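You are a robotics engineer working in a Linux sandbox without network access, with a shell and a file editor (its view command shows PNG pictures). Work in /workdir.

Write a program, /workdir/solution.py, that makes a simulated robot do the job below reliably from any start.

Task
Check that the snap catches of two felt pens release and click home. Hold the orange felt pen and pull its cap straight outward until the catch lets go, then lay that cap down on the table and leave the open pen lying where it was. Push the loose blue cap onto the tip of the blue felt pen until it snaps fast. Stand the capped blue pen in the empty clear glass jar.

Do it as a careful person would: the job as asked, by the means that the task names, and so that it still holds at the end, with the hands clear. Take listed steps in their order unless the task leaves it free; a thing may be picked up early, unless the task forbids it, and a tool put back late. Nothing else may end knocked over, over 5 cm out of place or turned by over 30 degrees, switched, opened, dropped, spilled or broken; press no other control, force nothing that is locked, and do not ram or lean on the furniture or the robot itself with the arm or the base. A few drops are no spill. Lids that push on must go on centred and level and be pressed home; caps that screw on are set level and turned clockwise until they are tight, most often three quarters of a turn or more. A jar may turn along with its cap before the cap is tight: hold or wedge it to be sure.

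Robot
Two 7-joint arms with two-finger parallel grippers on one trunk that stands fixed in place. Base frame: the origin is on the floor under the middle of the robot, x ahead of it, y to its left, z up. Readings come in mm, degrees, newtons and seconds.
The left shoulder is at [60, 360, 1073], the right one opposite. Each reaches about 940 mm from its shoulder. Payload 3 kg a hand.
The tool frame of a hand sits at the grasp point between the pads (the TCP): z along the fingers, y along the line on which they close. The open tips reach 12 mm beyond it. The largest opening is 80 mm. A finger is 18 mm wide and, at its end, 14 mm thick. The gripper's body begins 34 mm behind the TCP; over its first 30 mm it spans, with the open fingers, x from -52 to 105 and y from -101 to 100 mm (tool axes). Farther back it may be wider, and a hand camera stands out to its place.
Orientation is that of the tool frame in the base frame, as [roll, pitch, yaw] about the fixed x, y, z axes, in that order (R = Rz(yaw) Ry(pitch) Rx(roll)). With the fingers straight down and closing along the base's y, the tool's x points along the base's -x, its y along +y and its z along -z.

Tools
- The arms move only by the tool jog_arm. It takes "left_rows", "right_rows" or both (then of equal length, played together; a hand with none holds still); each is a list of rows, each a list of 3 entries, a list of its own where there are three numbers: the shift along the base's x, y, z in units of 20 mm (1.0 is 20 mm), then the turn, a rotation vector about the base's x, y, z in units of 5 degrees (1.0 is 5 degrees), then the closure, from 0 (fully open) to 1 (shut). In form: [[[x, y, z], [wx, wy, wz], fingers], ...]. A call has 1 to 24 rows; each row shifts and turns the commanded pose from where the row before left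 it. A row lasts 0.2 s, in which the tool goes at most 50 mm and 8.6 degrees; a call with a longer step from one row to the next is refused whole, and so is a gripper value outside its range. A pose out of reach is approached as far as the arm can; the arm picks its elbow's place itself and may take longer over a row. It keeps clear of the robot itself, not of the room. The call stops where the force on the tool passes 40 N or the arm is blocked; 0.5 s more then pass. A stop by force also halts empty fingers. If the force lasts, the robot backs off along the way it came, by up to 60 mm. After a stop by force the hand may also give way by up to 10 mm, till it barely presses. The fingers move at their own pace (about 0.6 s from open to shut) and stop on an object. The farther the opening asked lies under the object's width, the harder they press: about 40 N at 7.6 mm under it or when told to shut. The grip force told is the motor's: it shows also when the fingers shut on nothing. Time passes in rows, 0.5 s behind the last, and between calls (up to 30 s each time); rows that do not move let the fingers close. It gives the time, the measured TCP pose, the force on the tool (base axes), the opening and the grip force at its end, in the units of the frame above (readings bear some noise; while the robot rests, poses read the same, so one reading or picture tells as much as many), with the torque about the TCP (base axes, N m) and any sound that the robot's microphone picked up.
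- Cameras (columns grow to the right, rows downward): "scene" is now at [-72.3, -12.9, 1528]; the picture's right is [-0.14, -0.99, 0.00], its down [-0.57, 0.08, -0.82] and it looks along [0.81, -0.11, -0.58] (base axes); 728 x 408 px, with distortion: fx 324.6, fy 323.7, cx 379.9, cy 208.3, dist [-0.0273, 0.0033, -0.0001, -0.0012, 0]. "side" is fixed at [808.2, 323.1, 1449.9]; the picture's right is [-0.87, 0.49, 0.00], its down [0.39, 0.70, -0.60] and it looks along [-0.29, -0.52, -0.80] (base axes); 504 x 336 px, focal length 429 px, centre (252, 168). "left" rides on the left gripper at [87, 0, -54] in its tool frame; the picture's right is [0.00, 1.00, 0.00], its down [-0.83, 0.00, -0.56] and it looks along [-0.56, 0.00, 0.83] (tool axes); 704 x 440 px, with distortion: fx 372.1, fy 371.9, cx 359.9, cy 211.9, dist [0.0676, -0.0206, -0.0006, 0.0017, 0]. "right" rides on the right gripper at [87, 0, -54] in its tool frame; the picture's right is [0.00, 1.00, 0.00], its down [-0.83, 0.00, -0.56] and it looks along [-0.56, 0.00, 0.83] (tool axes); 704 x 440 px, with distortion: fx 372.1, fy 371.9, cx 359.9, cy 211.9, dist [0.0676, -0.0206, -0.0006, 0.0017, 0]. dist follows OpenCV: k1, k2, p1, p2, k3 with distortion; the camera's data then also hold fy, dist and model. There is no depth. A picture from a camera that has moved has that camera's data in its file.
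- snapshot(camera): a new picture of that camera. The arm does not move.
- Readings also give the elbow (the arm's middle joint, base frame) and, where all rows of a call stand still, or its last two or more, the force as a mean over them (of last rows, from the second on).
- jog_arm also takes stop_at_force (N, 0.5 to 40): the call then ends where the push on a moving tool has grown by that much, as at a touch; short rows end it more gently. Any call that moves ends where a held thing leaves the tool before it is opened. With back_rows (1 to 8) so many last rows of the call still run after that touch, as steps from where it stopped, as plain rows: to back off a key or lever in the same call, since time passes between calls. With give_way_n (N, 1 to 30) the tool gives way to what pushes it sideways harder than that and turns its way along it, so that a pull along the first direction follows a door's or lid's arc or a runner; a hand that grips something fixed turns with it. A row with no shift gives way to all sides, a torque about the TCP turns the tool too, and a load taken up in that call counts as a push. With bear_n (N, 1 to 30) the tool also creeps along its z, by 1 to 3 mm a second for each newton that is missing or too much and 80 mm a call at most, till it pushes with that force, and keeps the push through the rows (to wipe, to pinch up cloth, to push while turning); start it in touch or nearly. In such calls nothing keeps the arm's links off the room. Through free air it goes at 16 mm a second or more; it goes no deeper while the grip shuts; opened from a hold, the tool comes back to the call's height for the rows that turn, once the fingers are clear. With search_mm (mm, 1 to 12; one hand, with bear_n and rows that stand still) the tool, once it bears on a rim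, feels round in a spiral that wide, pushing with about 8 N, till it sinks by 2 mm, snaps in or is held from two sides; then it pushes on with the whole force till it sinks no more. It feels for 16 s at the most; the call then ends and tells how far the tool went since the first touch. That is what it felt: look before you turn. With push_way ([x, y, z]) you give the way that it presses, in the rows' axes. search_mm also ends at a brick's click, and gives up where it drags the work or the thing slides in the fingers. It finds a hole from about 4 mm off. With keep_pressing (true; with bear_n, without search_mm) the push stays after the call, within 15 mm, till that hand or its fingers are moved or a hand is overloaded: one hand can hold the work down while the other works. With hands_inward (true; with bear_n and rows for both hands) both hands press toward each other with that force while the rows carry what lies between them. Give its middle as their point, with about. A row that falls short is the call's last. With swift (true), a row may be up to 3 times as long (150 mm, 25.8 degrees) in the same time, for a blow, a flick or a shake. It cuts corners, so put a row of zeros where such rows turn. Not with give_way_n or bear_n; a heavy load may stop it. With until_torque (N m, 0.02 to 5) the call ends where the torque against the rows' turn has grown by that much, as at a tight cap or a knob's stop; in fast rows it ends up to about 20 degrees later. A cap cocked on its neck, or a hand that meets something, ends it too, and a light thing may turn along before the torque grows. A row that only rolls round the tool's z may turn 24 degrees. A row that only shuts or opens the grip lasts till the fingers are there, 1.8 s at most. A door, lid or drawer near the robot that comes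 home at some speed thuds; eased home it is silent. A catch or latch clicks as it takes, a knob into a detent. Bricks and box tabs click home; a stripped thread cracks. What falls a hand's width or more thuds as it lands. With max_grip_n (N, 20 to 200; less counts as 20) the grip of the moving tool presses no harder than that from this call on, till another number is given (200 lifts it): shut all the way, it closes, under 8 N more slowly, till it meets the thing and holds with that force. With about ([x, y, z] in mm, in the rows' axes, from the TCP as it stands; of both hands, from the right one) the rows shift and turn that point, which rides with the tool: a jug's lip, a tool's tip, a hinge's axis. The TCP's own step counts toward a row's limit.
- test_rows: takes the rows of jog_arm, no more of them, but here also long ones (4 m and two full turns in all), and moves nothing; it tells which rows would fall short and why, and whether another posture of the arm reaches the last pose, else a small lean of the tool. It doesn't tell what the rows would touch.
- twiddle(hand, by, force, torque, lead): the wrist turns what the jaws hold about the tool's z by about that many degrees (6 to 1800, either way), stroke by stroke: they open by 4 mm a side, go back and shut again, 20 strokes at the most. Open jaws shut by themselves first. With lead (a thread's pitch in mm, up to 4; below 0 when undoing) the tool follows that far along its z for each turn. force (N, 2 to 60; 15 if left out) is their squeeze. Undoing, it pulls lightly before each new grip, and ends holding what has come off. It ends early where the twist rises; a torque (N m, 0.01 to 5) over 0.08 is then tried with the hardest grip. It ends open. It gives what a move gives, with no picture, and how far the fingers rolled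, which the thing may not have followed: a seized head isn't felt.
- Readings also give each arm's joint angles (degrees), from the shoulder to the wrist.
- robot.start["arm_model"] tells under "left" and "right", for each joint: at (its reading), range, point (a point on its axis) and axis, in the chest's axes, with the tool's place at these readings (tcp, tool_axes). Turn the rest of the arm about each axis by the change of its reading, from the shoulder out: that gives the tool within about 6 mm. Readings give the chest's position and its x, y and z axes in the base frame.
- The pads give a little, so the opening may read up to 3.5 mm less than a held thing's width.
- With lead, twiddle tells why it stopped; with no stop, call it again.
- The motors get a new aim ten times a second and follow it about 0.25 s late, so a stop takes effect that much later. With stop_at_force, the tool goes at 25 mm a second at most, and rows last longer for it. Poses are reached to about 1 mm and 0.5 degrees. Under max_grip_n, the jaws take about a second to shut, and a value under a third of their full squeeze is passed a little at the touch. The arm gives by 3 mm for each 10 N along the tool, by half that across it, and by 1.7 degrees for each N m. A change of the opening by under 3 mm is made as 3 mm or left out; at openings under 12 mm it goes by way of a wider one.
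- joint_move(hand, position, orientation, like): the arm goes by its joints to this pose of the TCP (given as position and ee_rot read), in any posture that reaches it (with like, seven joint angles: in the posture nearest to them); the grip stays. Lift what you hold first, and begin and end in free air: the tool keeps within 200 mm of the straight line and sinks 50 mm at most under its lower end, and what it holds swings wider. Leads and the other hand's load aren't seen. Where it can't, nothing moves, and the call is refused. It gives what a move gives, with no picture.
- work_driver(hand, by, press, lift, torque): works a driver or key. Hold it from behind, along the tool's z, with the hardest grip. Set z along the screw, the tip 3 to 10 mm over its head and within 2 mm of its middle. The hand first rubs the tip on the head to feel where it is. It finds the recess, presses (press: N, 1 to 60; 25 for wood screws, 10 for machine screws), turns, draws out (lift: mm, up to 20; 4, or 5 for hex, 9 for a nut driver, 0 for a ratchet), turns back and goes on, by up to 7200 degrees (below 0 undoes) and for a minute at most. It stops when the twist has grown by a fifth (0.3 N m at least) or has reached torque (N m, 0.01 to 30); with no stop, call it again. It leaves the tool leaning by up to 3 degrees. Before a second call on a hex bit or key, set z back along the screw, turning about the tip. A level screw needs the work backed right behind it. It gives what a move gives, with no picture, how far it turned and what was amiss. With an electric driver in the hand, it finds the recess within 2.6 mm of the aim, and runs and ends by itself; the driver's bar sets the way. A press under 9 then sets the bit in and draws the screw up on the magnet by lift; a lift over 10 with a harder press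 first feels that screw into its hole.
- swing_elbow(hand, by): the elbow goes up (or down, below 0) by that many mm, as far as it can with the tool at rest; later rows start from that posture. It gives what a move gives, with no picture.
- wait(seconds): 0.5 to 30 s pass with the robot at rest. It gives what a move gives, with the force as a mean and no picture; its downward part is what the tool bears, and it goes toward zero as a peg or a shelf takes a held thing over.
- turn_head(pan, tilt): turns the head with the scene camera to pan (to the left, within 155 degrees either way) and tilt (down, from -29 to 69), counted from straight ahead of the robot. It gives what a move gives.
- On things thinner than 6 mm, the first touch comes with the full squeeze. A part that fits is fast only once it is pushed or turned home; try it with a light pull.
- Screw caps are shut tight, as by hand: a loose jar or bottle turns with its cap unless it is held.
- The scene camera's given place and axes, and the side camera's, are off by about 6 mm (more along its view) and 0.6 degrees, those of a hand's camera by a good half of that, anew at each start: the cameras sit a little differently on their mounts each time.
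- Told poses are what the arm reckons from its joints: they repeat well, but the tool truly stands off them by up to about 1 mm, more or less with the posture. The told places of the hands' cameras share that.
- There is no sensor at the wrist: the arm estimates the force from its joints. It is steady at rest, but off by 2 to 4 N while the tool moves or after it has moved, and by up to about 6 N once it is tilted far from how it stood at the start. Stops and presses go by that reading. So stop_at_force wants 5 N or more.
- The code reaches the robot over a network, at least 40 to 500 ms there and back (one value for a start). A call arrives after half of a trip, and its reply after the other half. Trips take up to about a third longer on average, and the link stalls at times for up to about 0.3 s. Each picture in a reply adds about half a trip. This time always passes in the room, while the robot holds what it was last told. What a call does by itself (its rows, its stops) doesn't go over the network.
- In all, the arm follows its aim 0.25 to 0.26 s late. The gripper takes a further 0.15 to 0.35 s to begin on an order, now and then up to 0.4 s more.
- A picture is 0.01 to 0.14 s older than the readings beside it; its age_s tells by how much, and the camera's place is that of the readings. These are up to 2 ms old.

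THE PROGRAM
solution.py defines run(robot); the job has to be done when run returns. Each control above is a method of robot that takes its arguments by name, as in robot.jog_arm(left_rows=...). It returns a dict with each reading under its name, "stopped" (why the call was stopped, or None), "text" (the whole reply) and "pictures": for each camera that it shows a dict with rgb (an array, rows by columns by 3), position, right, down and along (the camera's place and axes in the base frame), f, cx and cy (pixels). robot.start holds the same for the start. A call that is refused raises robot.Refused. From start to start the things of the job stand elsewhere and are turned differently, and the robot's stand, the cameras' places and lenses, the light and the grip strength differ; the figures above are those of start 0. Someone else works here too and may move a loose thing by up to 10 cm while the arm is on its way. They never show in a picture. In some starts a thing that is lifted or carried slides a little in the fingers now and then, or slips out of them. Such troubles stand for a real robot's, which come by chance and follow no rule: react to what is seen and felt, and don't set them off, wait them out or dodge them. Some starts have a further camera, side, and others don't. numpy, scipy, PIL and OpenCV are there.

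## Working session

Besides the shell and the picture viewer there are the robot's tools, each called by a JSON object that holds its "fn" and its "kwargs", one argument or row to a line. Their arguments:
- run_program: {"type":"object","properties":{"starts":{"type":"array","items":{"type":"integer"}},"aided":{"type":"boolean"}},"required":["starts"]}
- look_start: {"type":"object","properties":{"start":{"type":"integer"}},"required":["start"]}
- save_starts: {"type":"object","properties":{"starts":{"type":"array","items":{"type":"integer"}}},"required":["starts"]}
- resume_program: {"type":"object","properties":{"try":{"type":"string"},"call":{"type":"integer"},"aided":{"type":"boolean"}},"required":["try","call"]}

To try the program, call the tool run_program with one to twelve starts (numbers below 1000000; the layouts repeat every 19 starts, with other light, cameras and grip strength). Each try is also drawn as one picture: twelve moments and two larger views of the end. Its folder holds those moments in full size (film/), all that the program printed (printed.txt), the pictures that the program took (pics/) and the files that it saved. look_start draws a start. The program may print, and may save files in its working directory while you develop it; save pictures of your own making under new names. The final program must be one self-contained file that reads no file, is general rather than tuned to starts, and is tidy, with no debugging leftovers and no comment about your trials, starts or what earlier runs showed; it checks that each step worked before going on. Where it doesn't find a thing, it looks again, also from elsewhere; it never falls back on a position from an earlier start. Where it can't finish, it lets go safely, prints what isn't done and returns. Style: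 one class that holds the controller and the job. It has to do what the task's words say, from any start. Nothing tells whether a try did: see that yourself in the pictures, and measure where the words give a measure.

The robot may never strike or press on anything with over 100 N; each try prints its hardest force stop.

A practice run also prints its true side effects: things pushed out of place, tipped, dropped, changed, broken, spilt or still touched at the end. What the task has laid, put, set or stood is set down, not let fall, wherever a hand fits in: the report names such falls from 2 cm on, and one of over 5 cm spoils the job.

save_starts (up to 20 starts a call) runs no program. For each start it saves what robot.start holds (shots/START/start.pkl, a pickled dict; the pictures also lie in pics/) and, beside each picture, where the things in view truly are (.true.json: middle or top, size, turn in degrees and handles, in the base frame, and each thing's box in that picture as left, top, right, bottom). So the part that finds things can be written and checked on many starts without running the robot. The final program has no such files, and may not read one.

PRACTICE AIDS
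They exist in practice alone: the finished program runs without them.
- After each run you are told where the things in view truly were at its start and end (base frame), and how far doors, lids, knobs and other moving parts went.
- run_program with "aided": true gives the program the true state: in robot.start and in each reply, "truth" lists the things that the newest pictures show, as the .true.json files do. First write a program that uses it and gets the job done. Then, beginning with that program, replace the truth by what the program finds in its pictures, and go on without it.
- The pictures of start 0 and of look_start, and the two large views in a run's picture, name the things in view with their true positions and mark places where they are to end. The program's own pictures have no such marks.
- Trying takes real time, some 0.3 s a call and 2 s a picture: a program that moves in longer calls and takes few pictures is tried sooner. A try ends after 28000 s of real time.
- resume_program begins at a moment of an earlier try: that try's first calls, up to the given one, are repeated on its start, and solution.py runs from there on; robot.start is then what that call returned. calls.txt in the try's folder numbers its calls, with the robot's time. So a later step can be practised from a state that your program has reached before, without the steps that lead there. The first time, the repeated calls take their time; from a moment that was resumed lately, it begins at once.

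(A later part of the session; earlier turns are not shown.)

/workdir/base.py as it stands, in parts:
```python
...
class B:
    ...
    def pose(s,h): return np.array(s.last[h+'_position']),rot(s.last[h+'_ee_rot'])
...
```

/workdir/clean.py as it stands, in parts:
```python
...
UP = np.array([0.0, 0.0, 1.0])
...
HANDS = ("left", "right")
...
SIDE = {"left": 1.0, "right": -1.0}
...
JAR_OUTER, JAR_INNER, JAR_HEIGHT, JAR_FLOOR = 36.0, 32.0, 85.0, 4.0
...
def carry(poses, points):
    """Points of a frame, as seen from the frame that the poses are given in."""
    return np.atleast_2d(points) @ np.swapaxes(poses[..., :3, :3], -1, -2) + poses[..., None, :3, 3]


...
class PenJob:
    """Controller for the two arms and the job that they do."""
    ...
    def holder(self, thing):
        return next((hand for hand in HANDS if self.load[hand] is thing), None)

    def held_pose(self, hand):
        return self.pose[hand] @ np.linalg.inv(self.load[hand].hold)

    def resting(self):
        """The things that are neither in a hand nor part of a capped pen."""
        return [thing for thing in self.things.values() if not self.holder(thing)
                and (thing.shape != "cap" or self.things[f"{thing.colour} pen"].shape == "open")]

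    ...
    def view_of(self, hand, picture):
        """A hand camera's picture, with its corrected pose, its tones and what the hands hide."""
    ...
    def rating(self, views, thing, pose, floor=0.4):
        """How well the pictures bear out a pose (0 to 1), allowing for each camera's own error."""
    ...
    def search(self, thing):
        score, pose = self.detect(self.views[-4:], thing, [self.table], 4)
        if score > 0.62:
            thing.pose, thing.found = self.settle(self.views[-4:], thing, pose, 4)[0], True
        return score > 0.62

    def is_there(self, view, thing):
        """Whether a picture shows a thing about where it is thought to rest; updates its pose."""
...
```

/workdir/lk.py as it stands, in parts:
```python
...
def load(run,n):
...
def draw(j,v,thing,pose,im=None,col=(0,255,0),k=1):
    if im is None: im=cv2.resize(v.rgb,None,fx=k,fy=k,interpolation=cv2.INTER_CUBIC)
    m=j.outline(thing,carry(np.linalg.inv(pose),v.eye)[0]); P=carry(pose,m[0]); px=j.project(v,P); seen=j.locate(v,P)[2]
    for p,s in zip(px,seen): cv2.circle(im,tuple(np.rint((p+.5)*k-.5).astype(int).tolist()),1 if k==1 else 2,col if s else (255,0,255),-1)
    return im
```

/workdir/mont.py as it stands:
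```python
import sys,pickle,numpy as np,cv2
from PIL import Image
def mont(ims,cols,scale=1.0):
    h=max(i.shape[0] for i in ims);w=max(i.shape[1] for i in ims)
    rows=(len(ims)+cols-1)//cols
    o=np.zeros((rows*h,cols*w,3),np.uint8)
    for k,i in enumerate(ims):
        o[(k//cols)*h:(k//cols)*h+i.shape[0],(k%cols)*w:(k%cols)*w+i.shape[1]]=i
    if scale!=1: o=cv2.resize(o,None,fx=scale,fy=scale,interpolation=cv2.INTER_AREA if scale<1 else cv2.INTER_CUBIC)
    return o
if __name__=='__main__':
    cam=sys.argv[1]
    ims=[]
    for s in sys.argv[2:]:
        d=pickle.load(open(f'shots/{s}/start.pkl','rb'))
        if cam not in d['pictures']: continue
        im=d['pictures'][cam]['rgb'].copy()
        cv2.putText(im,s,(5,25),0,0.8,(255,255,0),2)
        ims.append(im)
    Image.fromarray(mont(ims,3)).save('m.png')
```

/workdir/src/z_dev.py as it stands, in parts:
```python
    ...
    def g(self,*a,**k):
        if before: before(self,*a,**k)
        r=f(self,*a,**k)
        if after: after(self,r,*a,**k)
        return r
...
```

```bash
cd /workdir; grep -n Setback runs/009_start*/printed.txt | cut -c1-160; echo; sed -n 1,45p runs/009_start1/printed.txt | grep -v 'to a free place' | cut -c1-200
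```

```text
runs/009_start1/printed.txt:23:Setback: the right hand's camera can't make out the orange pen.
runs/009_start1/printed.txt:38:Setback: the right hand's camera can't make out the orange pen.
runs/009_start1/printed.txt:53:Setback: the right hand's camera can't make out the orange pen.
runs/009_start1/printed.txt:68:Setback: the right hand's camera can't make out the orange pen.
runs/009_start1/printed.txt:83:Setback: the right hand's camera can't make out the orange pen.
runs/009_start10/printed.txt:53:Setback: the left hand found no way to set the orange pen down.
runs/009_start10/printed.txt:82:Setback: the right hand found no way to set the orange pen down.
runs/009_start10/printed.txt:110:Setback: the left hand found no way to set the orange pen down.
runs/009_start10/printed.txt:139:Setback: the right hand found no way to set the orange pen down.
runs/009_start10/printed.txt:167:Setback: the left hand found no way to set the orange pen down.
runs/009_start11/printed.txt:60:Setback: the blue cap slipped out of the left hand.
runs/009_start4/printed.txt:57:Setback: the blue cap is not where it was.
runs/009_start4/printed.txt:74:Setback: the blue cap is not where it was.
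runs/009_start4/printed.txt:91:Setback: the blue cap is not where it was.
runs/009_start4/printed.txt:111:Setback: the blue cap is not where it was.
runs/009_start4/printed.txt:126:Setback: the blue cap is not where it was.
runs/009_start8/printed.txt:56:Setback: the blue cap is not where it was.
runs/009_start9/printed.txt:70:Setback: the blue cap did not snap on.

[   0.0 #0 cpu    0] >> find_table
[   0.0 #4 cpu    2]    detect orange pen 1.0 at [717.5 145.5 725.2] ax [-1.   -0.07 -0.  ] err [ 1.5 -0.5 -1.8] (felt pen tilt 89 own 90.0)
[   0.0 #4 cpu    2] >> survey
[   4.8 #10 cpu    2]    detect orange pen 0.91 at [715.9 146.4 725.5] ax [-1.   -0.06  0.  ] err [-0.1  0.4 -1.5] (felt pen tilt 89 own 90.0)
[   4.8 #10 cpu    3]    detect blue pen 0.99 at [ 718.3 -153.1  724.5] ax [-1.  0.  0.] err [ 2.3 -3.1 -2.5] (felt pen tilt 90 own 90.0)
[   4.8 #10 cpu    3]    detect blue cap 1.0 at [701.8 -82.2 737.1] ax [-0.  0.  1.] err [ 1.8 -2.2 -1.9] (felt pen lid tilt 0 own 0.0)
[   4.8 #10 cpu    3]    detect jar 1.0 at [738.2 216.8 765.6] ax [-0. -0.  1.] err [-4.8 -1.2  3.1]
[   4.8 #10 cpu    3] >> pull_cap_off
[   4.8 #10 cpu    4] >> pick left orange pen
[   9.8 #13 cpu    4]    travel left to the orange pen cost 9.9 (min 9.9) [664. 144. 831.] z [-0.    0.01 -1.  ] x [-1.   -0.05  0.  ] d 555 bend 73 q7 22 q [ 13  35   7 106  -6  39  26]
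[   9.8 #14 cpu    4]    there True orange pen at [716.7 146.8 726.8] ax [-1.   -0.06  0.  ] err [ 0.7  0.8 -0.2] (felt pen tilt 89 own 90.0) table 718.2
[  11.0 #16 cpu    4]    travel left to the orange pen cost 9.9 (min 9.9) [662. 144. 779.] z [ 0. -0. -1.] x [-1.   -0.05  0.  ] d 559 bend 68 q7 23 q [ 14  41   6 105  -7  34  27]
[  11.0 #17 cpu    4]    there True orange pen at [716.9 146.5 726.4] ax [-1.   -0.06  0.  ] err [ 0.9  0.5 -0.6] (felt pen tilt 89 own 90.0) table 719.1
[  15.5 #20 cpu    4]    seized left 15.1 30.1 off [ 0.1 -0.2 -1.   0.1 -0.2  0.5]
[  16.8 #22 cpu    4]    inspect left orange pen sup 0.73 change [12.  -0.6  5.8  0.1 28.   0.4] at [701.2 144.9 749.3] ax [-0.88 -0.05  0.47] err [-14.8  -1.1 -22.7] (felt pen tilt 89 own 62.1)
[  16.8 #22 cpu    4] >> meet left
[  21.6 #26 cpu    5]    travel left to meet the other cost 15.6 (min 15.6) [699.  -0. 862.] z [ 0.02 -0.8  -0.6 ] x [-0.99  0.07 -0.12] d 587 bend 61 q7 -16 q [-19  60  52  97  21  26 -17]
[  25.6 #29 cpu    5]    travel right to the orange pen cost 14.2 (min 14.2) [736. -78. 887.] z [ 0.26  0.75 -0.61] x [-0.88  0.44  0.17] d 562 bend 51 q7 14 q [-11  45  36 100  58  24 -10]
[  25.6 #30 cpu    5]    inspect left orange pen sup 0.76 change [-2.2  0.2  3.8  0.1  1.9  0.1] at [738.8 -28.3 848.3] ax [-0.87  0.46  0.19] err [-13.2 -20.3 -17.7] (felt pen tilt 97 own 79.1)
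Setback: the right hand's camera can't make out the orange pen.
[  25.6 #31 cpu    6] >> free_hands
[  25.6 #31 cpu    6]    let go right [735.6 -78.6 886.9] [2.3, -3.2, -1.2] 
[  27.2 #32 cpu    6] >> survey
[  31.8 #38 cpu    6]    detect blue pen 1.0 at [ 718.1 -151.7  725.9] ax [-1.  0. -0.] err [ 2.1 -1.7 -1.1] (felt pen tilt 90 own 90.0)
[  31.8 #38 cpu    6]    detect blue cap 1.0 at [702.2 -80.7 737.7] ax [-0.  0.  1.] err [ 2.2 -0.7 -1.3] (felt pen lid tilt 0 own 0.0)
[  31.8 #38 cpu    7]    detect jar 1.0 at [737.9 216.7 767.2] ax [-0. -0.  1.] err [-5.1 -1.3  4.7]
[  31.8 #38 cpu    7] >> pull_cap_off
[  31.8 #38 cpu    7] >> meet left
[  37.5 #42 cpu    8]    travel left to meet the other cost 15.4 (min 15.4) [694.  11. 855.] z [-0.18 -0.74 -0.65] x [-0.97  0.23  0.01] d 617 bend 74 q7 -14 q [-14  58  44  88  19  44 -14]
[  40.0 #44 cpu    8]    travel right to the orange pen cost 14.2 (min 14.2) [735. -75. 875.] z [ 0.16  0.63 -0.76] x [-0.75  0.58  0.32] d 580 bend 56 q7 39 q [-4 43 27 97 39 28 25]
[  40.0 #45 cpu    8]    inspect left orange pen sup 0.63 change [-0.5 -0.   0.2 -0.1 -0.2 -0.1] at [728.3 -22.5 834. ] ax [-0.75  0.57  0.32] err [-17.7 -16.5 -17. ] (felt pen tilt 89 own 71.1)
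Setback: the right hand's camera can't make out the orange pen.
[  40.0 #46 cpu    8] >> free_hands
[  40.0 #46 cpu    8]    let go right [734.5 -75.4 875.8] [2.7, -3.2, -0.3] 
[  41.6 #47 cpu    8] >> survey
[  46.3 #53 cpu    9]    detect blue pen 0.99 at [ 717.1 -151.1  725.8] ax [-1.   -0.01  0.  ] err [ 1.1 -1.1 -1.2] (felt pen tilt 90 own 90.0)
[  46.3 #53 cpu    9]    detect blue cap 1.0 at [701.9 -81.2 737.7] ax [-0.  0.  1.] err [ 1.9 -1.2 -1.3] (felt pen lid tilt 0 own 0.0)
```

```bash
cd /workdir; ls -ld --time-style=full-iso runs/009_start*/printed.txt | awk '{print $7,$9}' | sort; cat > t4.py <<'E'
from lk import *
from mont import mont
import sys
# usage: t4.py cols scale run:n ...
ims=[]
for a in sys.argv[3:]:
    r,n=a.split(':'); r=glob.glob(f'runs/{r}')[0]
    j,v,d=load(r,int(n)); im=v.rgb.copy()
    for t in j.things.values():
        h=j.holder(t)
        if h: draw(j,v,t,j.held_pose(h),im,(255,255,0))
        elif t.pose is not None and t in j.resting(): draw(j,v,t,t.pose,im)
    cv2.putText(im,a+' '+d['hand'],(5,20),0,0.6,(255,255,0),2); ims.append(im)
Image.fromarray(mont(ims,int(sys.argv[1]),float(sys.argv[2]))).save('m.png')
E
sed -n 48,58p runs/009_start4/printed.txt | cut -c1-200; sed -n 50,61p runs/009_start11/printed.txt | cut -c1-200;  sed -n 47,57p runs/009_start8/printed.txt | cut -c1-200; sed -n 55,71p runs/009_start9/printed.txt | cut -c1-200
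```

```text
22:14:07.226757066 runs/009_start1/printed.txt
22:16:14.618763156 runs/009_start4/printed.txt
22:16:34.110764088 runs/009_start5/printed.txt
22:16:37.122764232 runs/009_start7/printed.txt
22:16:49.878764841 runs/009_start6/printed.txt
22:16:51.322764910 runs/009_start11/printed.txt
22:17:15.046766045 runs/009_start0/printed.txt
22:17:16.270766103 runs/009_start3/printed.txt
22:17:56.970768049 runs/009_start8/printed.txt
22:18:09.650768655 runs/009_start9/printed.txt
22:18:24.902769384 runs/009_start2/printed.txt
22:18:55.510770847 runs/009_start10/printed.txt
[  68.0 #65 cpu    6]    there True blue pen at [ 718.6 -200.3  727.5] ax [-1. -0. -0.] err [ 2.6 -0.3  0.5] (felt pen tilt 90 own 90.0) table 720.0
[  69.3 #67 cpu    6]    travel right to the blue pen cost 1.8 (min 1.8) [ 740. -200.  780.] z [ 0.  0. -1.] x [-1.  0. -0.] d 616 bend 68 q7 13 q [17 49 -4 89  4 42 11]
[  69.3 #68 cpu    6]    there True blue pen at [ 718.5 -200.2  727.2] ax [-1. -0. -0.] err [ 2.5 -0.2  0.2] (felt pen tilt 90 own 90.0) table 720.5
[  74.0 #71 cpu    6]    seized right 12.2 40.7 off [ 0.3  0.2 -0.6  0.   0.  -0.2]
[  75.4 #73 cpu    6]    inspect right blue pen sup 0.73 change [-0.1  0.1  1.2  0.  -1.1  0.1] at [ 719.8 -199.8  772. ] ax [-1.    0.01 -0.02] err [3.8 0.2 0. ] (felt pen tilt 90 own 91.1)
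[  75.4 #73 cpu    7] >> pick left blue cap
[  78.1 #75 cpu    7]    travel right to a free place cost 0.0 (min 0.0) [ 702. -421.  810.] z [-0.  0. -1.] x [-1.   -0.01  0.  ] d 560 bend 71 q7 -6 q [ -1  38  -5 105   5  37  -9]
[  84.5 #78 cpu    7]    travel left to the blue cap cost 11.7 (min 11.7) [ 642. -114.  825.] z [ 0.62 -0.17 -0.76] x [ 0.74 -0.19  0.65] d 574 bend 31 q7 -129 q [ 34  47   4  92 -83  15 -82]
[  84.5 #79 cpu    7]    there False blue cap at [ 703.5 -130.7  739.7] ax [-0.  0.  1.] err [ 3.5 -0.7  0.7] (felt pen lid tilt 0 own 0.0) table 720.2
Setback: the blue cap is not where it was.
[  84.5 #79 cpu    7] >> free_hands
[  76.9 #69 cpu    8]    seized right 12.4 34.0 off [-0.3  0.4 -0.6  0.2 -0.1  0. ]
[  78.3 #71 cpu    8]    inspect right blue pen sup 0.77 change [-1.6  0.2  1.1 -0.  -0.9  0.2] at [ 666.7 -150.9  770.6] ax [-1.    0.01 -0.02] err [ 0.7 -0.9 -1.4] (felt pen tilt 90 own 90.9)
[  78.3 #71 cpu    8] >> pick left blue cap
[  80.5 #73 cpu    8]    travel right to a free place cost 0.0 (min 0.0) [ 649. -369.  808.] z [-0. -0. -1.] x [-1.  0.  0.] d 504 bend 70 q7 -1 q [  0  31  -1 118   1  31  -2]
[  85.5 #75 cpu    9]    travel left to the blue cap cost 6.0 (min 6.0) [638. -93. 848.] z [ 0.12  0.12 -0.99] x [0.7  0.69 0.17] d 642 bend 73 q7 -92 q [ 23  51  23  79 -34  56 -77]
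[  85.5 #76 cpu    9]    there True blue cap at [648.2 -81.7 737.9] ax [0. 0. 1.] err [-1.8 -1.7 -1.1] (felt pen lid tilt 0 own 0.0) table 719.3
[  86.9 #78 cpu    9]    travel left to the blue cap cost 4.6 (min 4.6) [643. -87. 793.] z [ 0.12  0.12 -0.99] x [0.7  0.7  0.17] d 647 bend 69 q7 -91 q [ 24  56  21  77 -35  52 -76]
[  86.9 #79 cpu    9]    there True blue cap at [648.5 -81.1 738.4] ax [0. 0. 1.] err [-1.5 -1.1 -0.6] (felt pen lid tilt 0 own 0.0) table 719.3
[  91.5 #82 cpu    9]    seized left 15.9 34.1 off [ 0.6  0.5 -0.6 -0.3  0.  -0. ]
[  91.5 #83 cpu    9]    stopped stopped in row 4 (left hand): the held thing left the tool; the commanded pose is now the measured one heard None
Setback: the blue cap slipped out of the left hand.
[  92.9 #83 cpu    9] >> free_hands
[  91.2 #65 cpu    7]    travel left to the blue pen cost 9.2 (min 9.2) [ 649. -149.  832.] z [ 0.17  0.01 -0.99] x [ 0.99 -0.01  0.17] d 667 bend 65 q7 -135 q [  16   64   42   68  -53   58 -115]
[  91.2 #66 cpu    7]    there True blue pen at [ 665.6 -150.6  726.2] ax [-1.    0.01 -0.  ] err [-0.4 -0.6 -0.8] (felt pen tilt 90 own 90.0) table 718.0
[  93.2 #68 cpu    7]    travel left to the blue pen cost 8.4 (min 8.4) [ 659. -150.  779.] z [ 0.18 -0.01 -0.98] x [ 0.98 -0.01  0.18] d 679 bend 60 q7 -136 q [  18   71   39   62  -54   55 -117]
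[  93.2 #69 cpu    7]    there True blue pen at [ 665.5 -150.5  725.9] ax [-1.    0.01 -0.  ] err [-0.5 -0.5 -1.1] (felt pen tilt 90 own 90.0) table 719.2
[  98.3 #72 cpu    7]    seized left 12.2 37.8 off [ 0.1  0.3 -0.3  0.2 -0.1 -0. ]
[  99.8 #74 cpu    7]    inspect left blue pen sup 0.77 change [ 0.3  0.2 -0.2 -0.1 -1.3  0.5] at [ 665.1 -150.5  770.2] ax [-1.    0.02  0.02] err [-0.9 -0.5 -1.8] (felt pen tilt 90 own 88.7)
[  99.8 #74 cpu    8] >> pick right blue cap
[ 105.3 #76 cpu    8]    travel right to the blue cap cost 10.0 (min 10.0) [ 837. -364.  830.] z [ 0.24 -0.24 -0.94] x [ 0.66 -0.67  0.34] d 647 bend 58 q7 -124 q [  -8   54   14   77  -39   42 -109]
[ 105.3 #77 cpu    8]    there False blue cap at [ 867.9 -396.3  726.4] ax [-0.7   0.71 -0.  ] err [ 201.9 -246.3  -45.6] (felt pen tilt 90 own 90.0) table 718.9
Setback: the blue cap is not where it was.
[ 105.3 #77 cpu    8] >> free_hands
[  94.5 #76 cpu    8]    there True blue cap at [648.  -77.5 734.9] ax [-0.  0.  1.] err [-2.   2.5 -4.1] (felt pen lid tilt 0 own 0.0) table 720.7
[  96.3 #78 cpu    8]    travel left to the blue cap cost 2.7 (min 2.7) [648. -62. 788.] z [-0.   -0.34 -0.94] x [ 0.    0.94 -0.34] d 607 bend 58 q7 -68 q [  5  56  33  91 -17  30 -53]
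[  96.3 #79 cpu    8]    there True blue cap at [648.  -78.6 735.3] ax [-0.  0.  1.] err [-2.   1.4 -3.7] (felt pen lid tilt 0 own 0.0) table 720.7
[ 101.4 #82 cpu    8]    seized left 15.9 41.6 off [-0.2  0.  -0.7 -0.2 -0.1  0.4]
[ 102.8 #84 cpu    8]    inspect left blue cap sup 0.94 change [-3.7  0.2  0.5 -0.1 -5.7  0. ] at [648.6 -79.6 780.5] ax [-0.    0.1   0.99] err [-1.4  0.4 -4.5] (felt pen lid tilt 0 own 5.9)
[ 102.8 #84 cpu    8] >> meet right
[ 107.2 #86 cpu    8]    travel left to a free place cost 0.0 (min 0.0) [641. 243. 810.] z [-0.01 -0.01 -1.  ] x [-1.    0.01  0.01] d 509 bend 71 q7 11 q [  8  31   4 117  -3  32  13]
[ 110.9 #88 cpu    8]    travel right to meet the other cost 2.9 (min 2.9) [677. -80. 818.] z [-0.33  0.7  -0.63] x [-0.37  0.51  0.77] d 623 bend 86 q7 56 q [ 7 51  8 84 48 68 42]
[ 115.0 #90 cpu    8]    travel left to the blue pen cost 1.3 (min 1.3) [622.   3. 923.] z [ 0.26 -0.72 -0.65] x [ 0.53  0.67 -0.52] d 477 bend 43 q7 -121 q [-33  55  60 120 -46   0 -69]
[ 115.0 #91 cpu    8]    inspect right blue pen sup 0.83 change [-0.   0.2  0.  -0.   0.1  0.2] at [667.8 -63.3 830.4] ax [-0.38  0.53  0.76] err [ 1.8 -0.3 -0.6] (felt pen tilt 39 own 40.5)
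[ 115.0 #92 cpu    9]    inspect left blue cap sup 1.00 change [ 0.5 -0.2 -0.4  0.1  1.3 -0. ] at [624.2  -1.7 915.8] ax [-0.39  0.51  0.77] err [-2.8 -0.7 -6.2] (felt pen lid tilt 38 own 40.0)
[ 115.0 #92 cpu    9]    sight left [-4.5  2.5 -4.8  1.   0.9 -0.1] at [662.9 -60.4 825.1] ax [-0.36  0.52  0.77] err [-3.1  2.6 -5.9] (felt pen tilt 39 own 39.2)
[ 117.3 #94 cpu    9]    inspect left blue cap sup 1.00 change [ 0.2 -0.  -0.1  0.   0.6 -0. ] at [629.  -12.6 896.8] ax [-0.36  0.51  0.78] err [-3.  -0.6 -6.2] (felt pen lid tilt 37 own 38.8)
[ 117.3 #94 cpu    9]    sight left [-3.6  2.2 -4.5  1.1  1.  -0.2] at [662.7 -60.9 824.8] ax [-0.36  0.51  0.78] err [-3.3  2.1 -6.2] (felt pen tilt 39 own 39.0)
[ 118.8 #96 cpu    9]    stopped stopped in row 9 (left hand): the force on the tool changed by as much as was asked; the commanded pose now lies on the row's line, as far along as the tool got heard 
Setback: the blue cap did not snap on.
[ 125.1 #97 cpu    9] >> free_hands
```

```bash
cd /workdir; python3 t4.py 2 1 009_start1:22 009_start1:30 009_start4:79 009_start9:94 009_start11:79 009_start9:84; sed -n 58,90p runs/009_start11/printed.txt | grep -v 'to a free' | cut -c1-200; sed -n 70,100p runs/009_start9/printed.txt | grep -v 'to a free'| cut -c1-200
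```

```text
[  91.5 #82 cpu    9]    seized left 15.9 34.1 off [ 0.6  0.5 -0.6 -0.3  0.  -0. ]
[  91.5 #83 cpu    9]    stopped stopped in row 4 (left hand): the held thing left the tool; the commanded pose is now the measured one heard None
Setback: the blue cap slipped out of the left hand.
[  92.9 #83 cpu    9] >> free_hands
[  92.9 #83 cpu    9]    let go left [648.2 -80.5 793.3] [2.1, -1.3, -0.2] 
[  95.5 #85 cpu    9] >> survey
[ 101.8 #91 cpu    9]    detect orange pen 1.0 at [668.8 147.5 726.8] ax [-1.   -0.05 -0.  ] err [ 2.8  1.5 -0.2] (felt pen tilt 90 own 90.0)
[ 101.8 #91 cpu   10]    detect orange cap 0.92 at [730.5  26.3 727.3] ax [-0.86  0.51  0.  ] err [ 2.5  1.3 -0.7] (felt pen lid tilt 90 own 90.0)
[ 101.8 #91 cpu   10]    detect blue cap 1.0 at [651.2 -79.8 738.5] ax [-0. -0.  1.] err [ 1.2 -0.8 -0.5] (felt pen lid tilt 0 own 0.0)
[ 101.8 #91 cpu   10]    detect jar 1.0 at [634.5  14.5 767. ] ax [-0.  0.  1.] err [-3.5  2.5  4.5]
[ 101.8 #91 cpu   10] >> push_cap_on
[ 101.8 #91 cpu   11] >> pick left blue cap
[ 110.0 #95 cpu   11]    travel left to the blue cap cost 6.0 (min 6.0) [637. -93. 848.] z [ 0.12  0.12 -0.99] x [0.7  0.69 0.17] d 644 bend 74 q7 -92 q [ 23  51  23  78 -33  57 -78]
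[ 110.0 #96 cpu   11]    there True blue cap at [648.2 -81.  737.5] ax [0. 0. 1.] err [-1.8 -2.  -1.5] (felt pen lid tilt 0 own 0.0) table 719.3
[ 111.3 #98 cpu   11]    travel left to the blue cap cost 4.8 (min 4.8) [644. -86. 793.] z [ 0.13  0.12 -0.98] x [0.7  0.7  0.17] d 646 bend 69 q7 -91 q [ 24  56  21  77 -35  52 -76]
[ 111.3 #99 cpu   11]    there True blue cap at [647.9 -80.7 738.2] ax [0. 0. 1.] err [-2.1 -1.7 -0.8] (felt pen lid tilt 0 own 0.0) table 719.3
[ 115.8 #102 cpu   11]    seized left 15.9 33.8 off [ 0.3  0.9 -0.1  0.1  0.2 -0.2]
[ 117.1 #104 cpu   11]    inspect left blue cap sup 1.00 change [-0.1 -0.3 -0.6  0.2  0.2  0. ] at [646.9 -80.3 784. ] ax [ 0.   -0.01  1.  ] err [-2.1 -1.3 -1. ] (felt pen lid tilt 1 own 0.6)
[ 117.1 #104 cpu   11] >> meet right
[ 125.6 #108 cpu   12]    travel right to meet the other cost 3.0 (min 3.0) [661. -61. 830.] z [-0.09  0.78 -0.62] x [-0.39  0.54  0.75] d 559 bend 70 q7 55 q [ -2  44  22 101  56  46  34]
[ 128.2 #110 cpu   12]    travel left to the blue pen cost 1.3 (min 1.3) [605.  25. 932.] z [ 0.28 -0.68 -0.68] x [-0.58 -0.68  0.44] d 450 bend 43 q7 58 q [ -8  26  43 121  80  12  10]
[ 128.2 #111 cpu   12]    inspect right blue pen sup 0.77 change [-0.3  0.1 -0.   0.  -0.6  0.1] at [651.1 -45.4 841.3] ax [-0.39  0.56  0.73] err [ 0.1 -1.4 -2.7] (felt pen tilt 42 own 43.1)
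[ 128.2 #112 cpu   12]    inspect left blue cap sup 1.00 change [-0.4  0.   0.4  0.   0.   0. ] at [608.5  19.8 923.7] ax [-0.38  0.55  0.74] err [ 0.5  0.8 -1.3] (felt pen lid tilt 42 own 42.2)
[ 128.2 #112 cpu   12]    sight left [ 1.4  0.4 -0.4  0.3  0.3 -0.1] at [652.3 -44.9 840.8] ax [-0.38  0.56  0.74] err [ 1.3 -0.9 -3.2] (felt pen tilt 42 own 42.6)
[ 130.0 #114 cpu   12]    inspect left blue cap sup 0.92 change [-0.  -0.   0.   0.   0.2  0. ] at [616.6   6.5 909.2] ax [-0.38  0.56  0.73] err [ 0.6  0.5 -1.8] (felt pen lid tilt 43 own 43.0)
[ 130.0 #114 cpu   12]    sight left [ 0.9 -0.1 -0.1  0.3  0.3 -0.1] at [652.6 -44.7 840.3] ax [-0.38  0.56  0.73] err [ 1.6 -0.7 -3.7] (felt pen tilt 42 own 42.7)
[ 135.2 #117 cpu   12]    shift 4.0 [-0.4, 2.1, 4.7] [0.8, 0.2, -4.5]
[ 136.4 #118 cpu   12]    shift 4.0 [-2.7, 4.8, 9.7] [4.0, -2.2, -8.8]
[ 137.5 #119 cpu   12]    shift 4.0 [-5.7, 4.9, 12.2] [6.4, -3.7, -11.9]
Setback: the blue cap did not snap on.
[ 125.1 #97 cpu    9] >> free_hands
[ 125.1 #97 cpu    9] >> survey
[ 132.8 #103 cpu   10]    detect orange pen 1.0 at [667.5 148.9 727.5] ax [-1.   -0.05  0.  ] err [ 2.5 -0.1  0.5] (felt pen tilt 90 own 90.0)
[ 132.8 #103 cpu   10]    detect orange cap 1.0 at [667.4  26.3 728.3] ax [ 0.88  0.48 -0.  ] err [2.4 0.3 0.3] (felt pen lid tilt 90 own 90.0)
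[ 132.8 #103 cpu   10]    detect jar 0.96 at [785.5  41.8 766.3] ax [-0. -0.  1.] err [-2.5 -3.2  3.8]
[ 132.8 #103 cpu   10] >> push_cap_on
[ 132.8 #103 cpu   10] >> meet right
[ 140.5 #107 cpu   11]    travel right to meet the other cost 2.8 (min 2.8) [670. -12. 817.] z [-0.19  0.74 -0.64] x [-0.47  0.5   0.72] d 603 bend 73 q7 54 q [10 49 13 90 54 53 36]
[ 144.8 #109 cpu   11]    travel left to the blue pen cost 1.4 (min 1.4) [601.  70. 916.] z [ 0.3  -0.72 -0.62] x [ 0.65  0.63 -0.42] d 427 bend 43 q7 -138 q [ -20   42   32  111 -105  -26  -12]
[ 144.8 #110 cpu   11]    inspect right blue pen sup 0.83 change [-0.   0.1 -0.  -0.   0.   0.1] at [659.5   4.4 828.9] ax [-0.47  0.52  0.71] err [ 1.5 -0.6 -1.1] (felt pen tilt 44 own 44.7)
[ 144.8 #111 cpu   11]    inspect left blue cap sup 1.00 change [-0.   0.1  0.1 -0.   0.5  0. ] at [604.6  64.3 909.2] ax [-0.47  0.51  0.71] err [-1.4  1.3 -4.8] (felt pen lid tilt 43 own 44.4)
[ 144.8 #111 cpu   11]    sight left [-2.6  3.7 -3.5  1.3  0.6  0.4] at [656.8   8.7 824.9] ax [-0.47  0.5   0.73] err [-0.2  3.7 -5.1] (felt pen tilt 44 own 43.4)
[ 147.3 #113 cpu   11]    inspect left blue cap sup 1.00 change [ 0.2 -0.  -0.1  0.   0.7 -0. ] at [613.3  56.  892.4] ax [-0.47  0.5   0.73] err [-1.7  1.  -4.6] (felt pen lid tilt 43 own 43.4)
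[ 147.3 #113 cpu   11]    sight left [-2.1  3.6 -3.1  1.2  0.6  0.3] at [656.7   8.6 824.8] ax [-0.47  0.5   0.73] err [-1.3  3.6 -5.2] (felt pen tilt 44 own 43.3)
[ 153.4 #116 cpu   11]    shift 4.0 [-4.6, -1.7, 0.6] [3.7, 1.6, -0.6]
[ 154.7 #117 cpu   11]    shift 4.0 [-7.6, -1.0, 2.3] [6.1, 0.3, -3.2]
[ 156.0 #118 cpu   11]    shift 4.0 [-10.7, 1.5, 5.5] [8.1, -0.6, -7.1]
[ 157.3 #119 cpu   11]    shift 4.0 [-12.9, 2.9, 9.7] [9.8, -2.4, -11.4]
[ 158.6 #120 cpu   11]    shift 4.0 [-15.0, 6.0, 11.5] [13.1, -5.5, -12.5]
[ 158.6 #121 cpu   11]    stopped None heard snap
[ 159.7 #121 cpu   11]    shift 2.5 [-17.7, 5.8, 14.3] [14.8, -5.5, -14.2]
[ 161.3 #122 cpu   11]    shift 12.5 [-6.4, -1.9, 1.8] [6.5, 0.6, -4.4]
[ 162.2 #123 cpu   11]    shift 2.8 [-4.5, -2.5, -0.5] [4.5, 1.9, -2.3]
[ 162.2 #123 cpu   11]    let go right [670.9 -11.3 816.4] [4.5, 1.9, -2.3] [662.4  13.1 802.9]
[ 165.9 #125 cpu   11] >> stand_in_jar
[ 165.9 #126 cpu   12]    inspect left blue pen sup 0.86 change [ 1.2 -0.1 -0.9  0.   3.  -0. ] at [659.9  11.1 823. ] ax [-0.49  0.46  0.74] err [-1.1  2.1 -5. ] (felt pen tilt 43 own 42.4)
```

View /workdir/m.png

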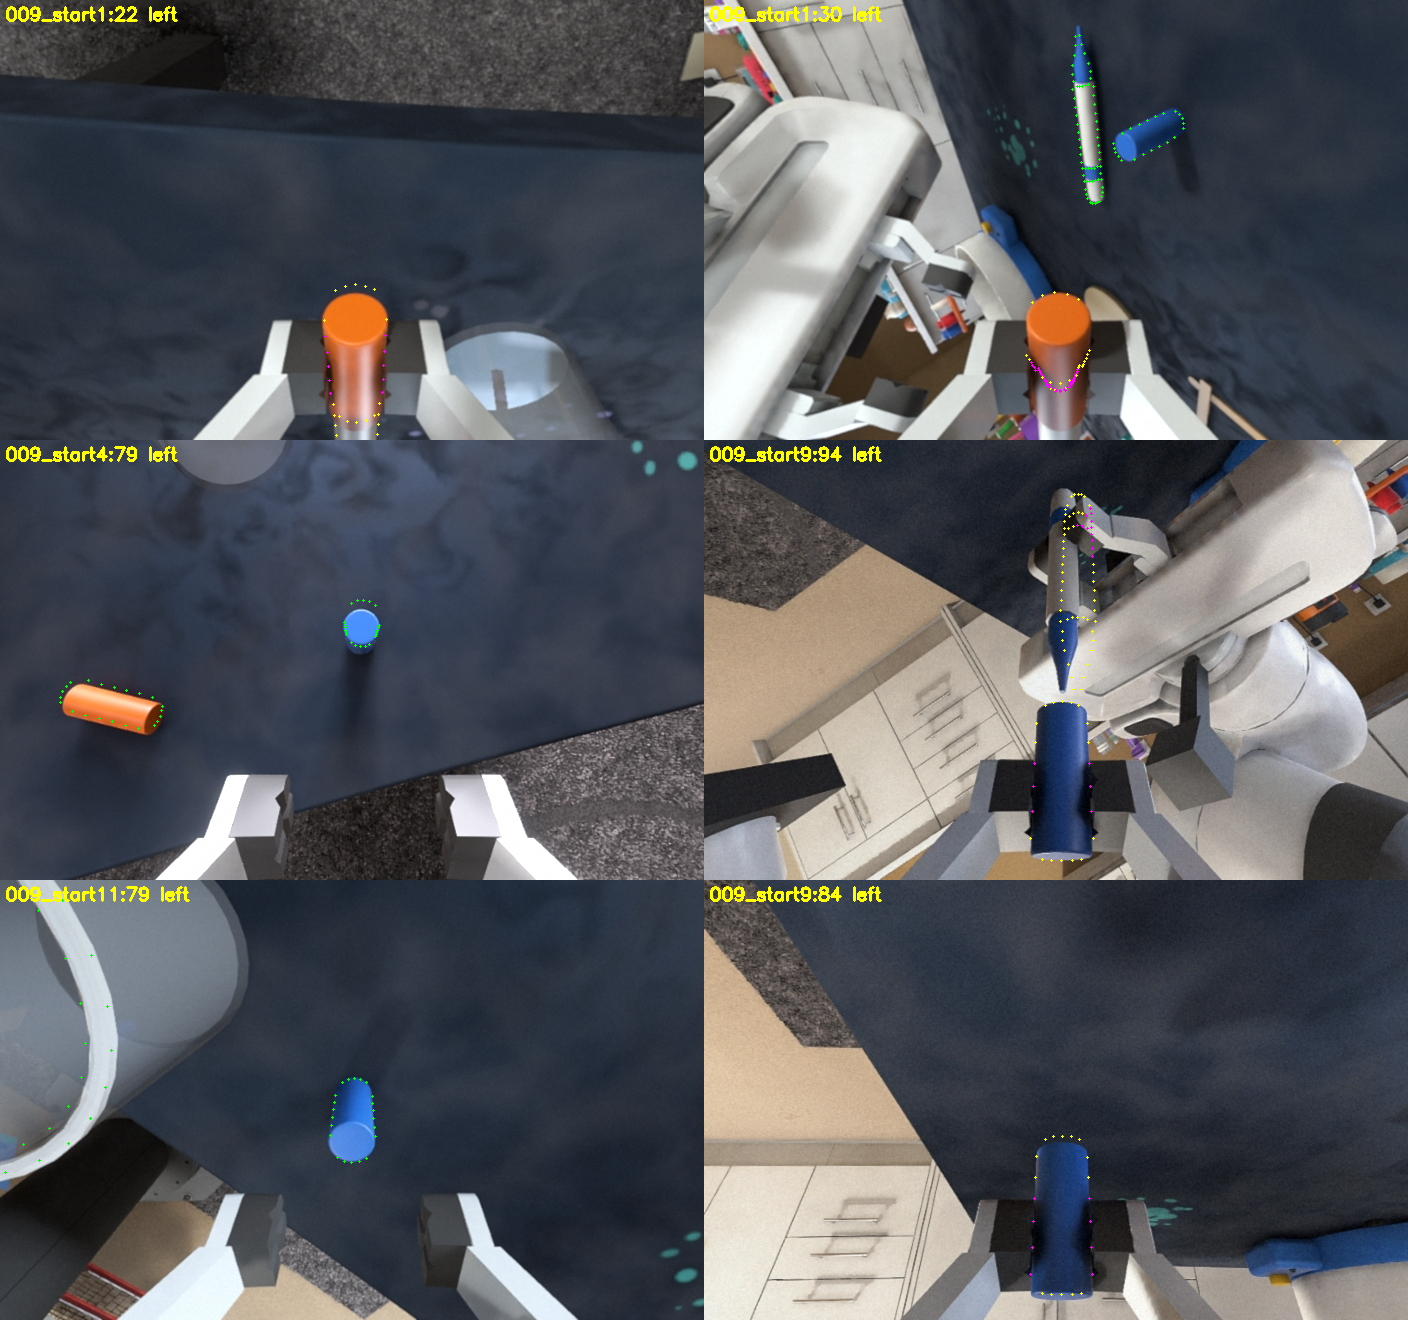

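```bash
cd /workdir; python3 - <<'E'
import pickle
from types import SimpleNamespace
for n in (84,94,112):
    try: d=pickle.load(open(f'runs/009_start9/look{n:03d}.pkl','rb'))
    except Exception as e: print(e); continue
    for t in d['truth']:
        if 'felt' in t['name'] or 'jar' in t['name']: print(n,t)
E
grep -h inspect runs/009_start*/printed.txt | python3 -c "
import sys,re,numpy as np
for l in sys.stdin:
    m=re.search(r'change \[(.*?)\]',l); v=np.array(m.group(1).split(),float)
    if np.abs(v).max()>2.5: print(l[:200].rstrip())
"
```

```text
84 {'name': 'felt pen', 'centre': [665.0, 149.0, 727.0], 'size': [14.0, 14.0, 128.0], 'yaw': -87.0, 'tilt': 90, 'foot_top_z': [718.0, 736.0]}
84 {'name': 'felt pen', 'centre': [618.0, -371.0, 803.0], 'size': [14.0, 14.0, 128.0], 'yaw': -89.0, 'tilt': 90, 'foot_top_z': [796.0, 810.0]}
84 {'name': 'water jar', 'top': [788.0, 45.0, 724.0], 'size': [49.0, 49.0], 'yaw': 91.0}
84 {'name': 'felt pen lid', 'centre': [650.0, -80.0, 785.0], 'size': [16.0, 16.0, 39.0], 'yaw': -90.0, 'tilt': 0, 'foot_top_z': [765.0, 804.0]}
84 {'name': 'felt pen lid', 'centre': [665.0, 26.0, 728.0], 'size': [16.0, 16.0, 39.0], 'yaw': -60.0, 'tilt': 90, 'foot_top_z': [718.0, 738.0]}
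84 {'name': 'water jar', 'centre': [788.0, 45.0, 762.0], 'size': [72.0, 72.0, 85.0], 'yaw': 91.0, 'tilt': 0, 'foot_top_z': [720.0, 805.0]}
94 {'name': 'felt pen', 'centre': [665.0, 149.0, 727.0], 'size': [14.0, 14.0, 128.0], 'yaw': -87.0, 'tilt': 90, 'foot_top_z': [718.0, 736.0]}
94 {'name': 'felt pen', 'centre': [666.0, -63.0, 831.0], 'size': [14.0, 14.0, 128.0], 'yaw': -150.0, 'tilt': 39, 'foot_top_z': [777.0, 886.0]}
94 {'name': 'water jar', 'top': [788.0, 45.0, 724.0], 'size': [49.0, 49.0], 'yaw': 91.0}
94 {'name': 'felt pen lid', 'centre': [632.0, -12.0, 903.0], 'size': [16.0, 16.0, 39.0], 'yaw': -115.0, 'tilt': 37, 'foot_top_z': [881.0, 925.0]}
94 {'name': 'felt pen lid', 'centre': [665.0, 26.0, 728.0], 'size': [16.0, 16.0, 39.0], 'yaw': -60.0, 'tilt': 90, 'foot_top_z': [718.0, 738.0]}
94 {'name': 'water jar', 'centre': [788.0, 45.0, 762.0], 'size': [72.0, 72.0, 85.0], 'yaw': 91.0, 'tilt': 0, 'foot_top_z': [720.0, 805.0]}
[Errno 2] No such file or directory: 'runs/009_start9/look112.pkl'
[  16.8 #22 cpu    4]    inspect left orange pen sup 0.73 change [12.  -0.6  5.8  0.1 28.   0.4] at [701.2 144.9 749.3] ax [-0.88 -0.05  0.47] err [-14.8  -1.1 -22.7] (felt pen tilt 89 own 62.1)
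[  25.6 #30 cpu    5]    inspect left orange pen sup 0.76 change [-2.2  0.2  3.8  0.1  1.9  0.1] at [738.8 -28.3 848.3] ax [-0.87  0.46  0.19] err [-13.2 -20.3 -17.7] (felt pen tilt 97 own 79.1)
[  53.0 #43 cpu    7]    inspect left orange cap sup 1.00 change [-0.3 -0.   2.   0.   5.6  0.1] at [668.8 256.9 771.4] ax [0.86 0.5  0.1 ] err [-2.2 -0.1  0.4] (felt pen lid tilt 84 own 84.3)
[ 106.6 #83 cpu   14]    inspect left orange pen sup 0.81 change [ 0.5 -0.3  3.6  0.  -2.1 -0.3] at [608.7  25.6 769.4] ax [-0.    1.   -0.04] err [-0.3 -1.4  0.4] (felt pen tilt 92 own 92.2)
[ 140.8 #96 cpu   24]    inspect left blue cap sup 1.00 change [-1.7 -0.1  0.5  0.  -4.8 -0. ] at [300.  -80.9 784. ] ax [-0.    0.08  1.  ] err [-0.   0.1 -0. ] (felt pen lid tilt 0 own 4.7)
[ 172.7 #118 cpu   26]    inspect left blue pen sup 0.97 change [ 1.2 -0.  -0.7  0.1  4.7 -0. ] at [299.   17.2 824.1] ax [ 0.75 -0.15  0.65] err [ 0.  -0.8 -1.9] (felt pen tilt 49 own 49.8)
[ 150.1 #120 cpu   11]    inspect right blue cap sup 1.00 change [ 2.4 -0.  -2.9 -0.  -0.3  0. ] at [733.7 -35.2 880.5] ax [ 0.33 -0.8   0.5 ] err [ 0.7 -1.2  0.5] (felt pen lid tilt 59 own 60.0)
[  98.5 #92 cpu    8]    inspect left blue cap sup 1.00 change [ 0.3 -0.1  1.2  0.   8.  -0. ] at [661.5  15.9 924.1] ax [-0.42  0.38  0.83] err [-1.5 -3.1  0.1] (felt pen lid tilt 37 own 34.2)
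[ 117.0 #107 cpu    9]    inspect left blue pen sup 0.82 change [-2.1 -0.1  1.5  0.2 -6.2 -0.1] at [695.5 -42.3 837. ] ax [-0.28  0.57  0.78] err [-1.5 -2.3 -0. ] (felt pen tilt 40 own 39.1)
[ 116.5 #86 cpu    7]    inspect left blue cap sup 1.00 change [  5.6  -0.1 -10.1   0.1   5.1  -0.1] at [702.2 -78.7 785.7] ax [ 0.07 -0.04  1.  ] err [1.2 0.3 1.7] (felt pen lid tilt 0 own 4.8)
[ 146.6 #106 cpu    9]    inspect left blue pen sup 0.86 change [-0.4 -0.  -0.2 -0.2 -4.2  0.1] at [689.9 -26.7 825.7] ax [-0.13  0.44  0.89] err [-0.1  2.3  1.7] (felt pen tilt 27 own 27.1)
[  72.3 #54 cpu    6]    inspect left orange pen sup 0.70 change [ 4.1 -0.3 -2.4  0.  -0.   0.1] at [661.5 145.4 771.3] ax [-1.   -0.04 -0.  ] err [-4.5  0.4  0.3] (felt pen tilt 90 own 90.1)
[ 102.8 #84 cpu    8]    inspect left blue cap sup 0.94 change [-3.7  0.2  0.5 -0.1 -5.7  0. ] at [648.6 -79.6 780.5] ax [-0.    0.1   0.99] err [-1.4  0.4 -4.5] (felt pen lid tilt 0 own 5.9)
[ 165.9 #126 cpu   12]    inspect left blue pen sup 0.86 change [ 1.2 -0.1 -0.9  0.   3.  -0. ] at [659.9  11.1 823. ] ax [-0.49  0.46  0.74] err [-1.1  2.1 -5. ] (felt pen tilt 43 own 42.4)
```

```bash
cd /workdir; cat > ds.py <<'E'
"""offline evaluation on stored looks"""
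from lk import *
import re,time
def looks(run):
    out={}
    fs=sorted(glob.glob(f'{run}/look*.pkl')); cnt={'left':0,'right':0}
    pics={h:sorted(glob.glob(f'{run}/pics/*_{h}.png')) for h in HANDS}
    for f in fs:
        d=pickle.load(open(f,'rb')); h=d['hand']; cnt[h]+=1
        out[int(f[-7:-4])]=(d,pics[h][cnt[h]])
    return out
def mk(d,png):
    import copy; d=copy.deepcopy(d)
    j=PenJob.__new__(PenJob); j.__dict__.update(d['state']); j.reading=d['reading']; j.views=[]
    j.shoulder={h:np.array([60,360*SIDE[h],1073.]) for h in HANDS}
    pic=dict(d['pic']); pic['rgb']=np.array(Image.open(png).convert('RGB'))
    v=j.view_of(d['hand'],pic); v.rgb=pic['rgb']; return j,v
def log(run):
    f=f'{run}/log.txt' if os.path.exists(f'{run}/log.txt') else f'{run}/printed.txt'
    for l in open(f):
        m=re.match(r'\[ *[\d.]+ #(\d+) cpu *\d+\] +(.*)',l)
        if m: yield int(m.group(1)),m.group(2)
def truth(d,thing,pose):
    c=carry(pose,{'jar':JAR_HEIGHT/2,'cap':19.5}.get(thing.shape,-31.7)*UP)[0]
    nm={'jar':'water jar','cap':'felt pen lid'}.get(thing.shape,'felt pen')
    L=[t for t in d['truth'] or [] if t['name']==nm and 'centre' in t]
    if not L: return np.full(3,np.nan),np.nan
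    t=min(L,key=lambda t:np.linalg.norm(np.array(t['centre'])-c))
    return c-t['centre'],np.degrees(np.arccos(np.clip(pose[2,2],-1,1)))-t['tilt']
E
cat > e_there.py <<'E'
from ds import *
R={}
for run in sorted(sum((glob.glob(f'runs/{a}') for a in sys.argv[1:] if a!='v'),[])):
    L=looks(run)
    for n,s in log(run):
        m=re.match(r'there (\w+) (orange pen|blue pen|orange cap|blue cap|jar)',s)
        if not m: continue
        j,v=mk(*L[n]); t=j.things[m.group(2)]; e0,_=truth(L[n][0],t,t.pose); ok=j.is_there(v,t); e,a=truth(L[n][0],t,t.pose)
        r=j.rating([v],t,t.pose,.16)
        R.setdefault(t.shape+('U' if t.pose[2,2]>.5 else ''),[]).append([ok,r,*e])
        if not ok or r<.65 or np.linalg.norm(e)>6.5: print(run,n,t.name,ok,round(r,2),'before',e0.round(1),'after',e.round(1),round(a))
for k,x in R.items():
    x=np.array(x); g=x[x[:,0]>0]; print(k,len(x),'ok',len(g),'rating',np.percentile(g[:,1],[5,50]).round(2),'mean',np.nanmean(g[:,2:],0).round(1),'sd',np.nanstd(g[:,2:],0).round(1))
E
python3 e_there.py '009*'
```

```text
runs/009_start0 128 jar True 0.56 before [-3.7  1.6  3.5] after [-3.7  1.5  2.6] 0
runs/009_start11 130 jar True 1.0 before [-0.5 -0.2  1.6] after [-2.3 -0.8  6.1] 0
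runs/009_start4 79 blue cap False 0.39 before [ 3.5 -0.7  0.7] after [ 3.5 -0.7  0.7] 0
runs/009_start4 93 blue cap True 0.61 before [ 4.6 -0.9  0.1] after [ 0.8  0.9 -6. ] 0
runs/009_start4 96 blue cap False 0.04 before [ 0.8  0.9 -6. ] after [ 0.8  0.9 -6. ] 0
runs/009_start4 113 blue cap False 0.0 before [ 1.1  1.  -6.3] after [ 1.1  1.  -6.3] 0
runs/009_start4 132 blue cap True 0.59 before [ 8.8 -7.5 -6.4] after [ 4.8 -4.6 -3.6] 90
runs/009_start4 135 blue cap False 0.33 before [ 4.8 -4.6 -3.6] after [ 4.8 -4.6 -3.6] 90
runs/009_start4 147 blue cap False 0.38 before [ 9.6 -8.8 -7.9] after [ 9.6 -8.8 -7.9] 90
runs/009_start7 81 blue cap True 0.59 before [ 1.5 -0.4  1.2] after [ 8.7 -4.3 -3.7] 0
runs/009_start7 117 jar True 0.51 before [-1.5  2.4  4.7] after [-2.   3.5  4.3] 0
runs/009_start8 77 blue cap False 0.0 before [ 217.9 -316.3  -12.6] after [ 217.9 -316.3  -12.6] 90
runs/009_start8 128 jar True 1.0 before [-6.   1.6  3.1] after [-1.4 -2.   7.1] 0
runs/009_start8 130 jar True 1.0 before [-1.4 -2.   7.1] after [-1.  -2.   6.8] 0
capped 24 ok 24 rating [0.91 1.  ] mean [ 1.   0.5 -0.4] sd [0.8 0.9 0.8]
cap 15 ok 12 rating [0.69 1.  ] mean [0.7 0.3 0.2] sd [1.8 1.5 1.3]
open 48 ok 48 rating [0.82 0.98] mean [ 1.  -0.1 -0.5] sd [0.9 0.8 0.7]
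capU 25 ok 22 rating [0.62 1.  ] mean [ 0.5 -0.4 -1.2] sd [2.3 1.4 2.1]
jarU 34 ok 34 rating [0.63 1.  ] mean [-2.   0.7  4.2] sd [1.8 1.5 1.8]
```

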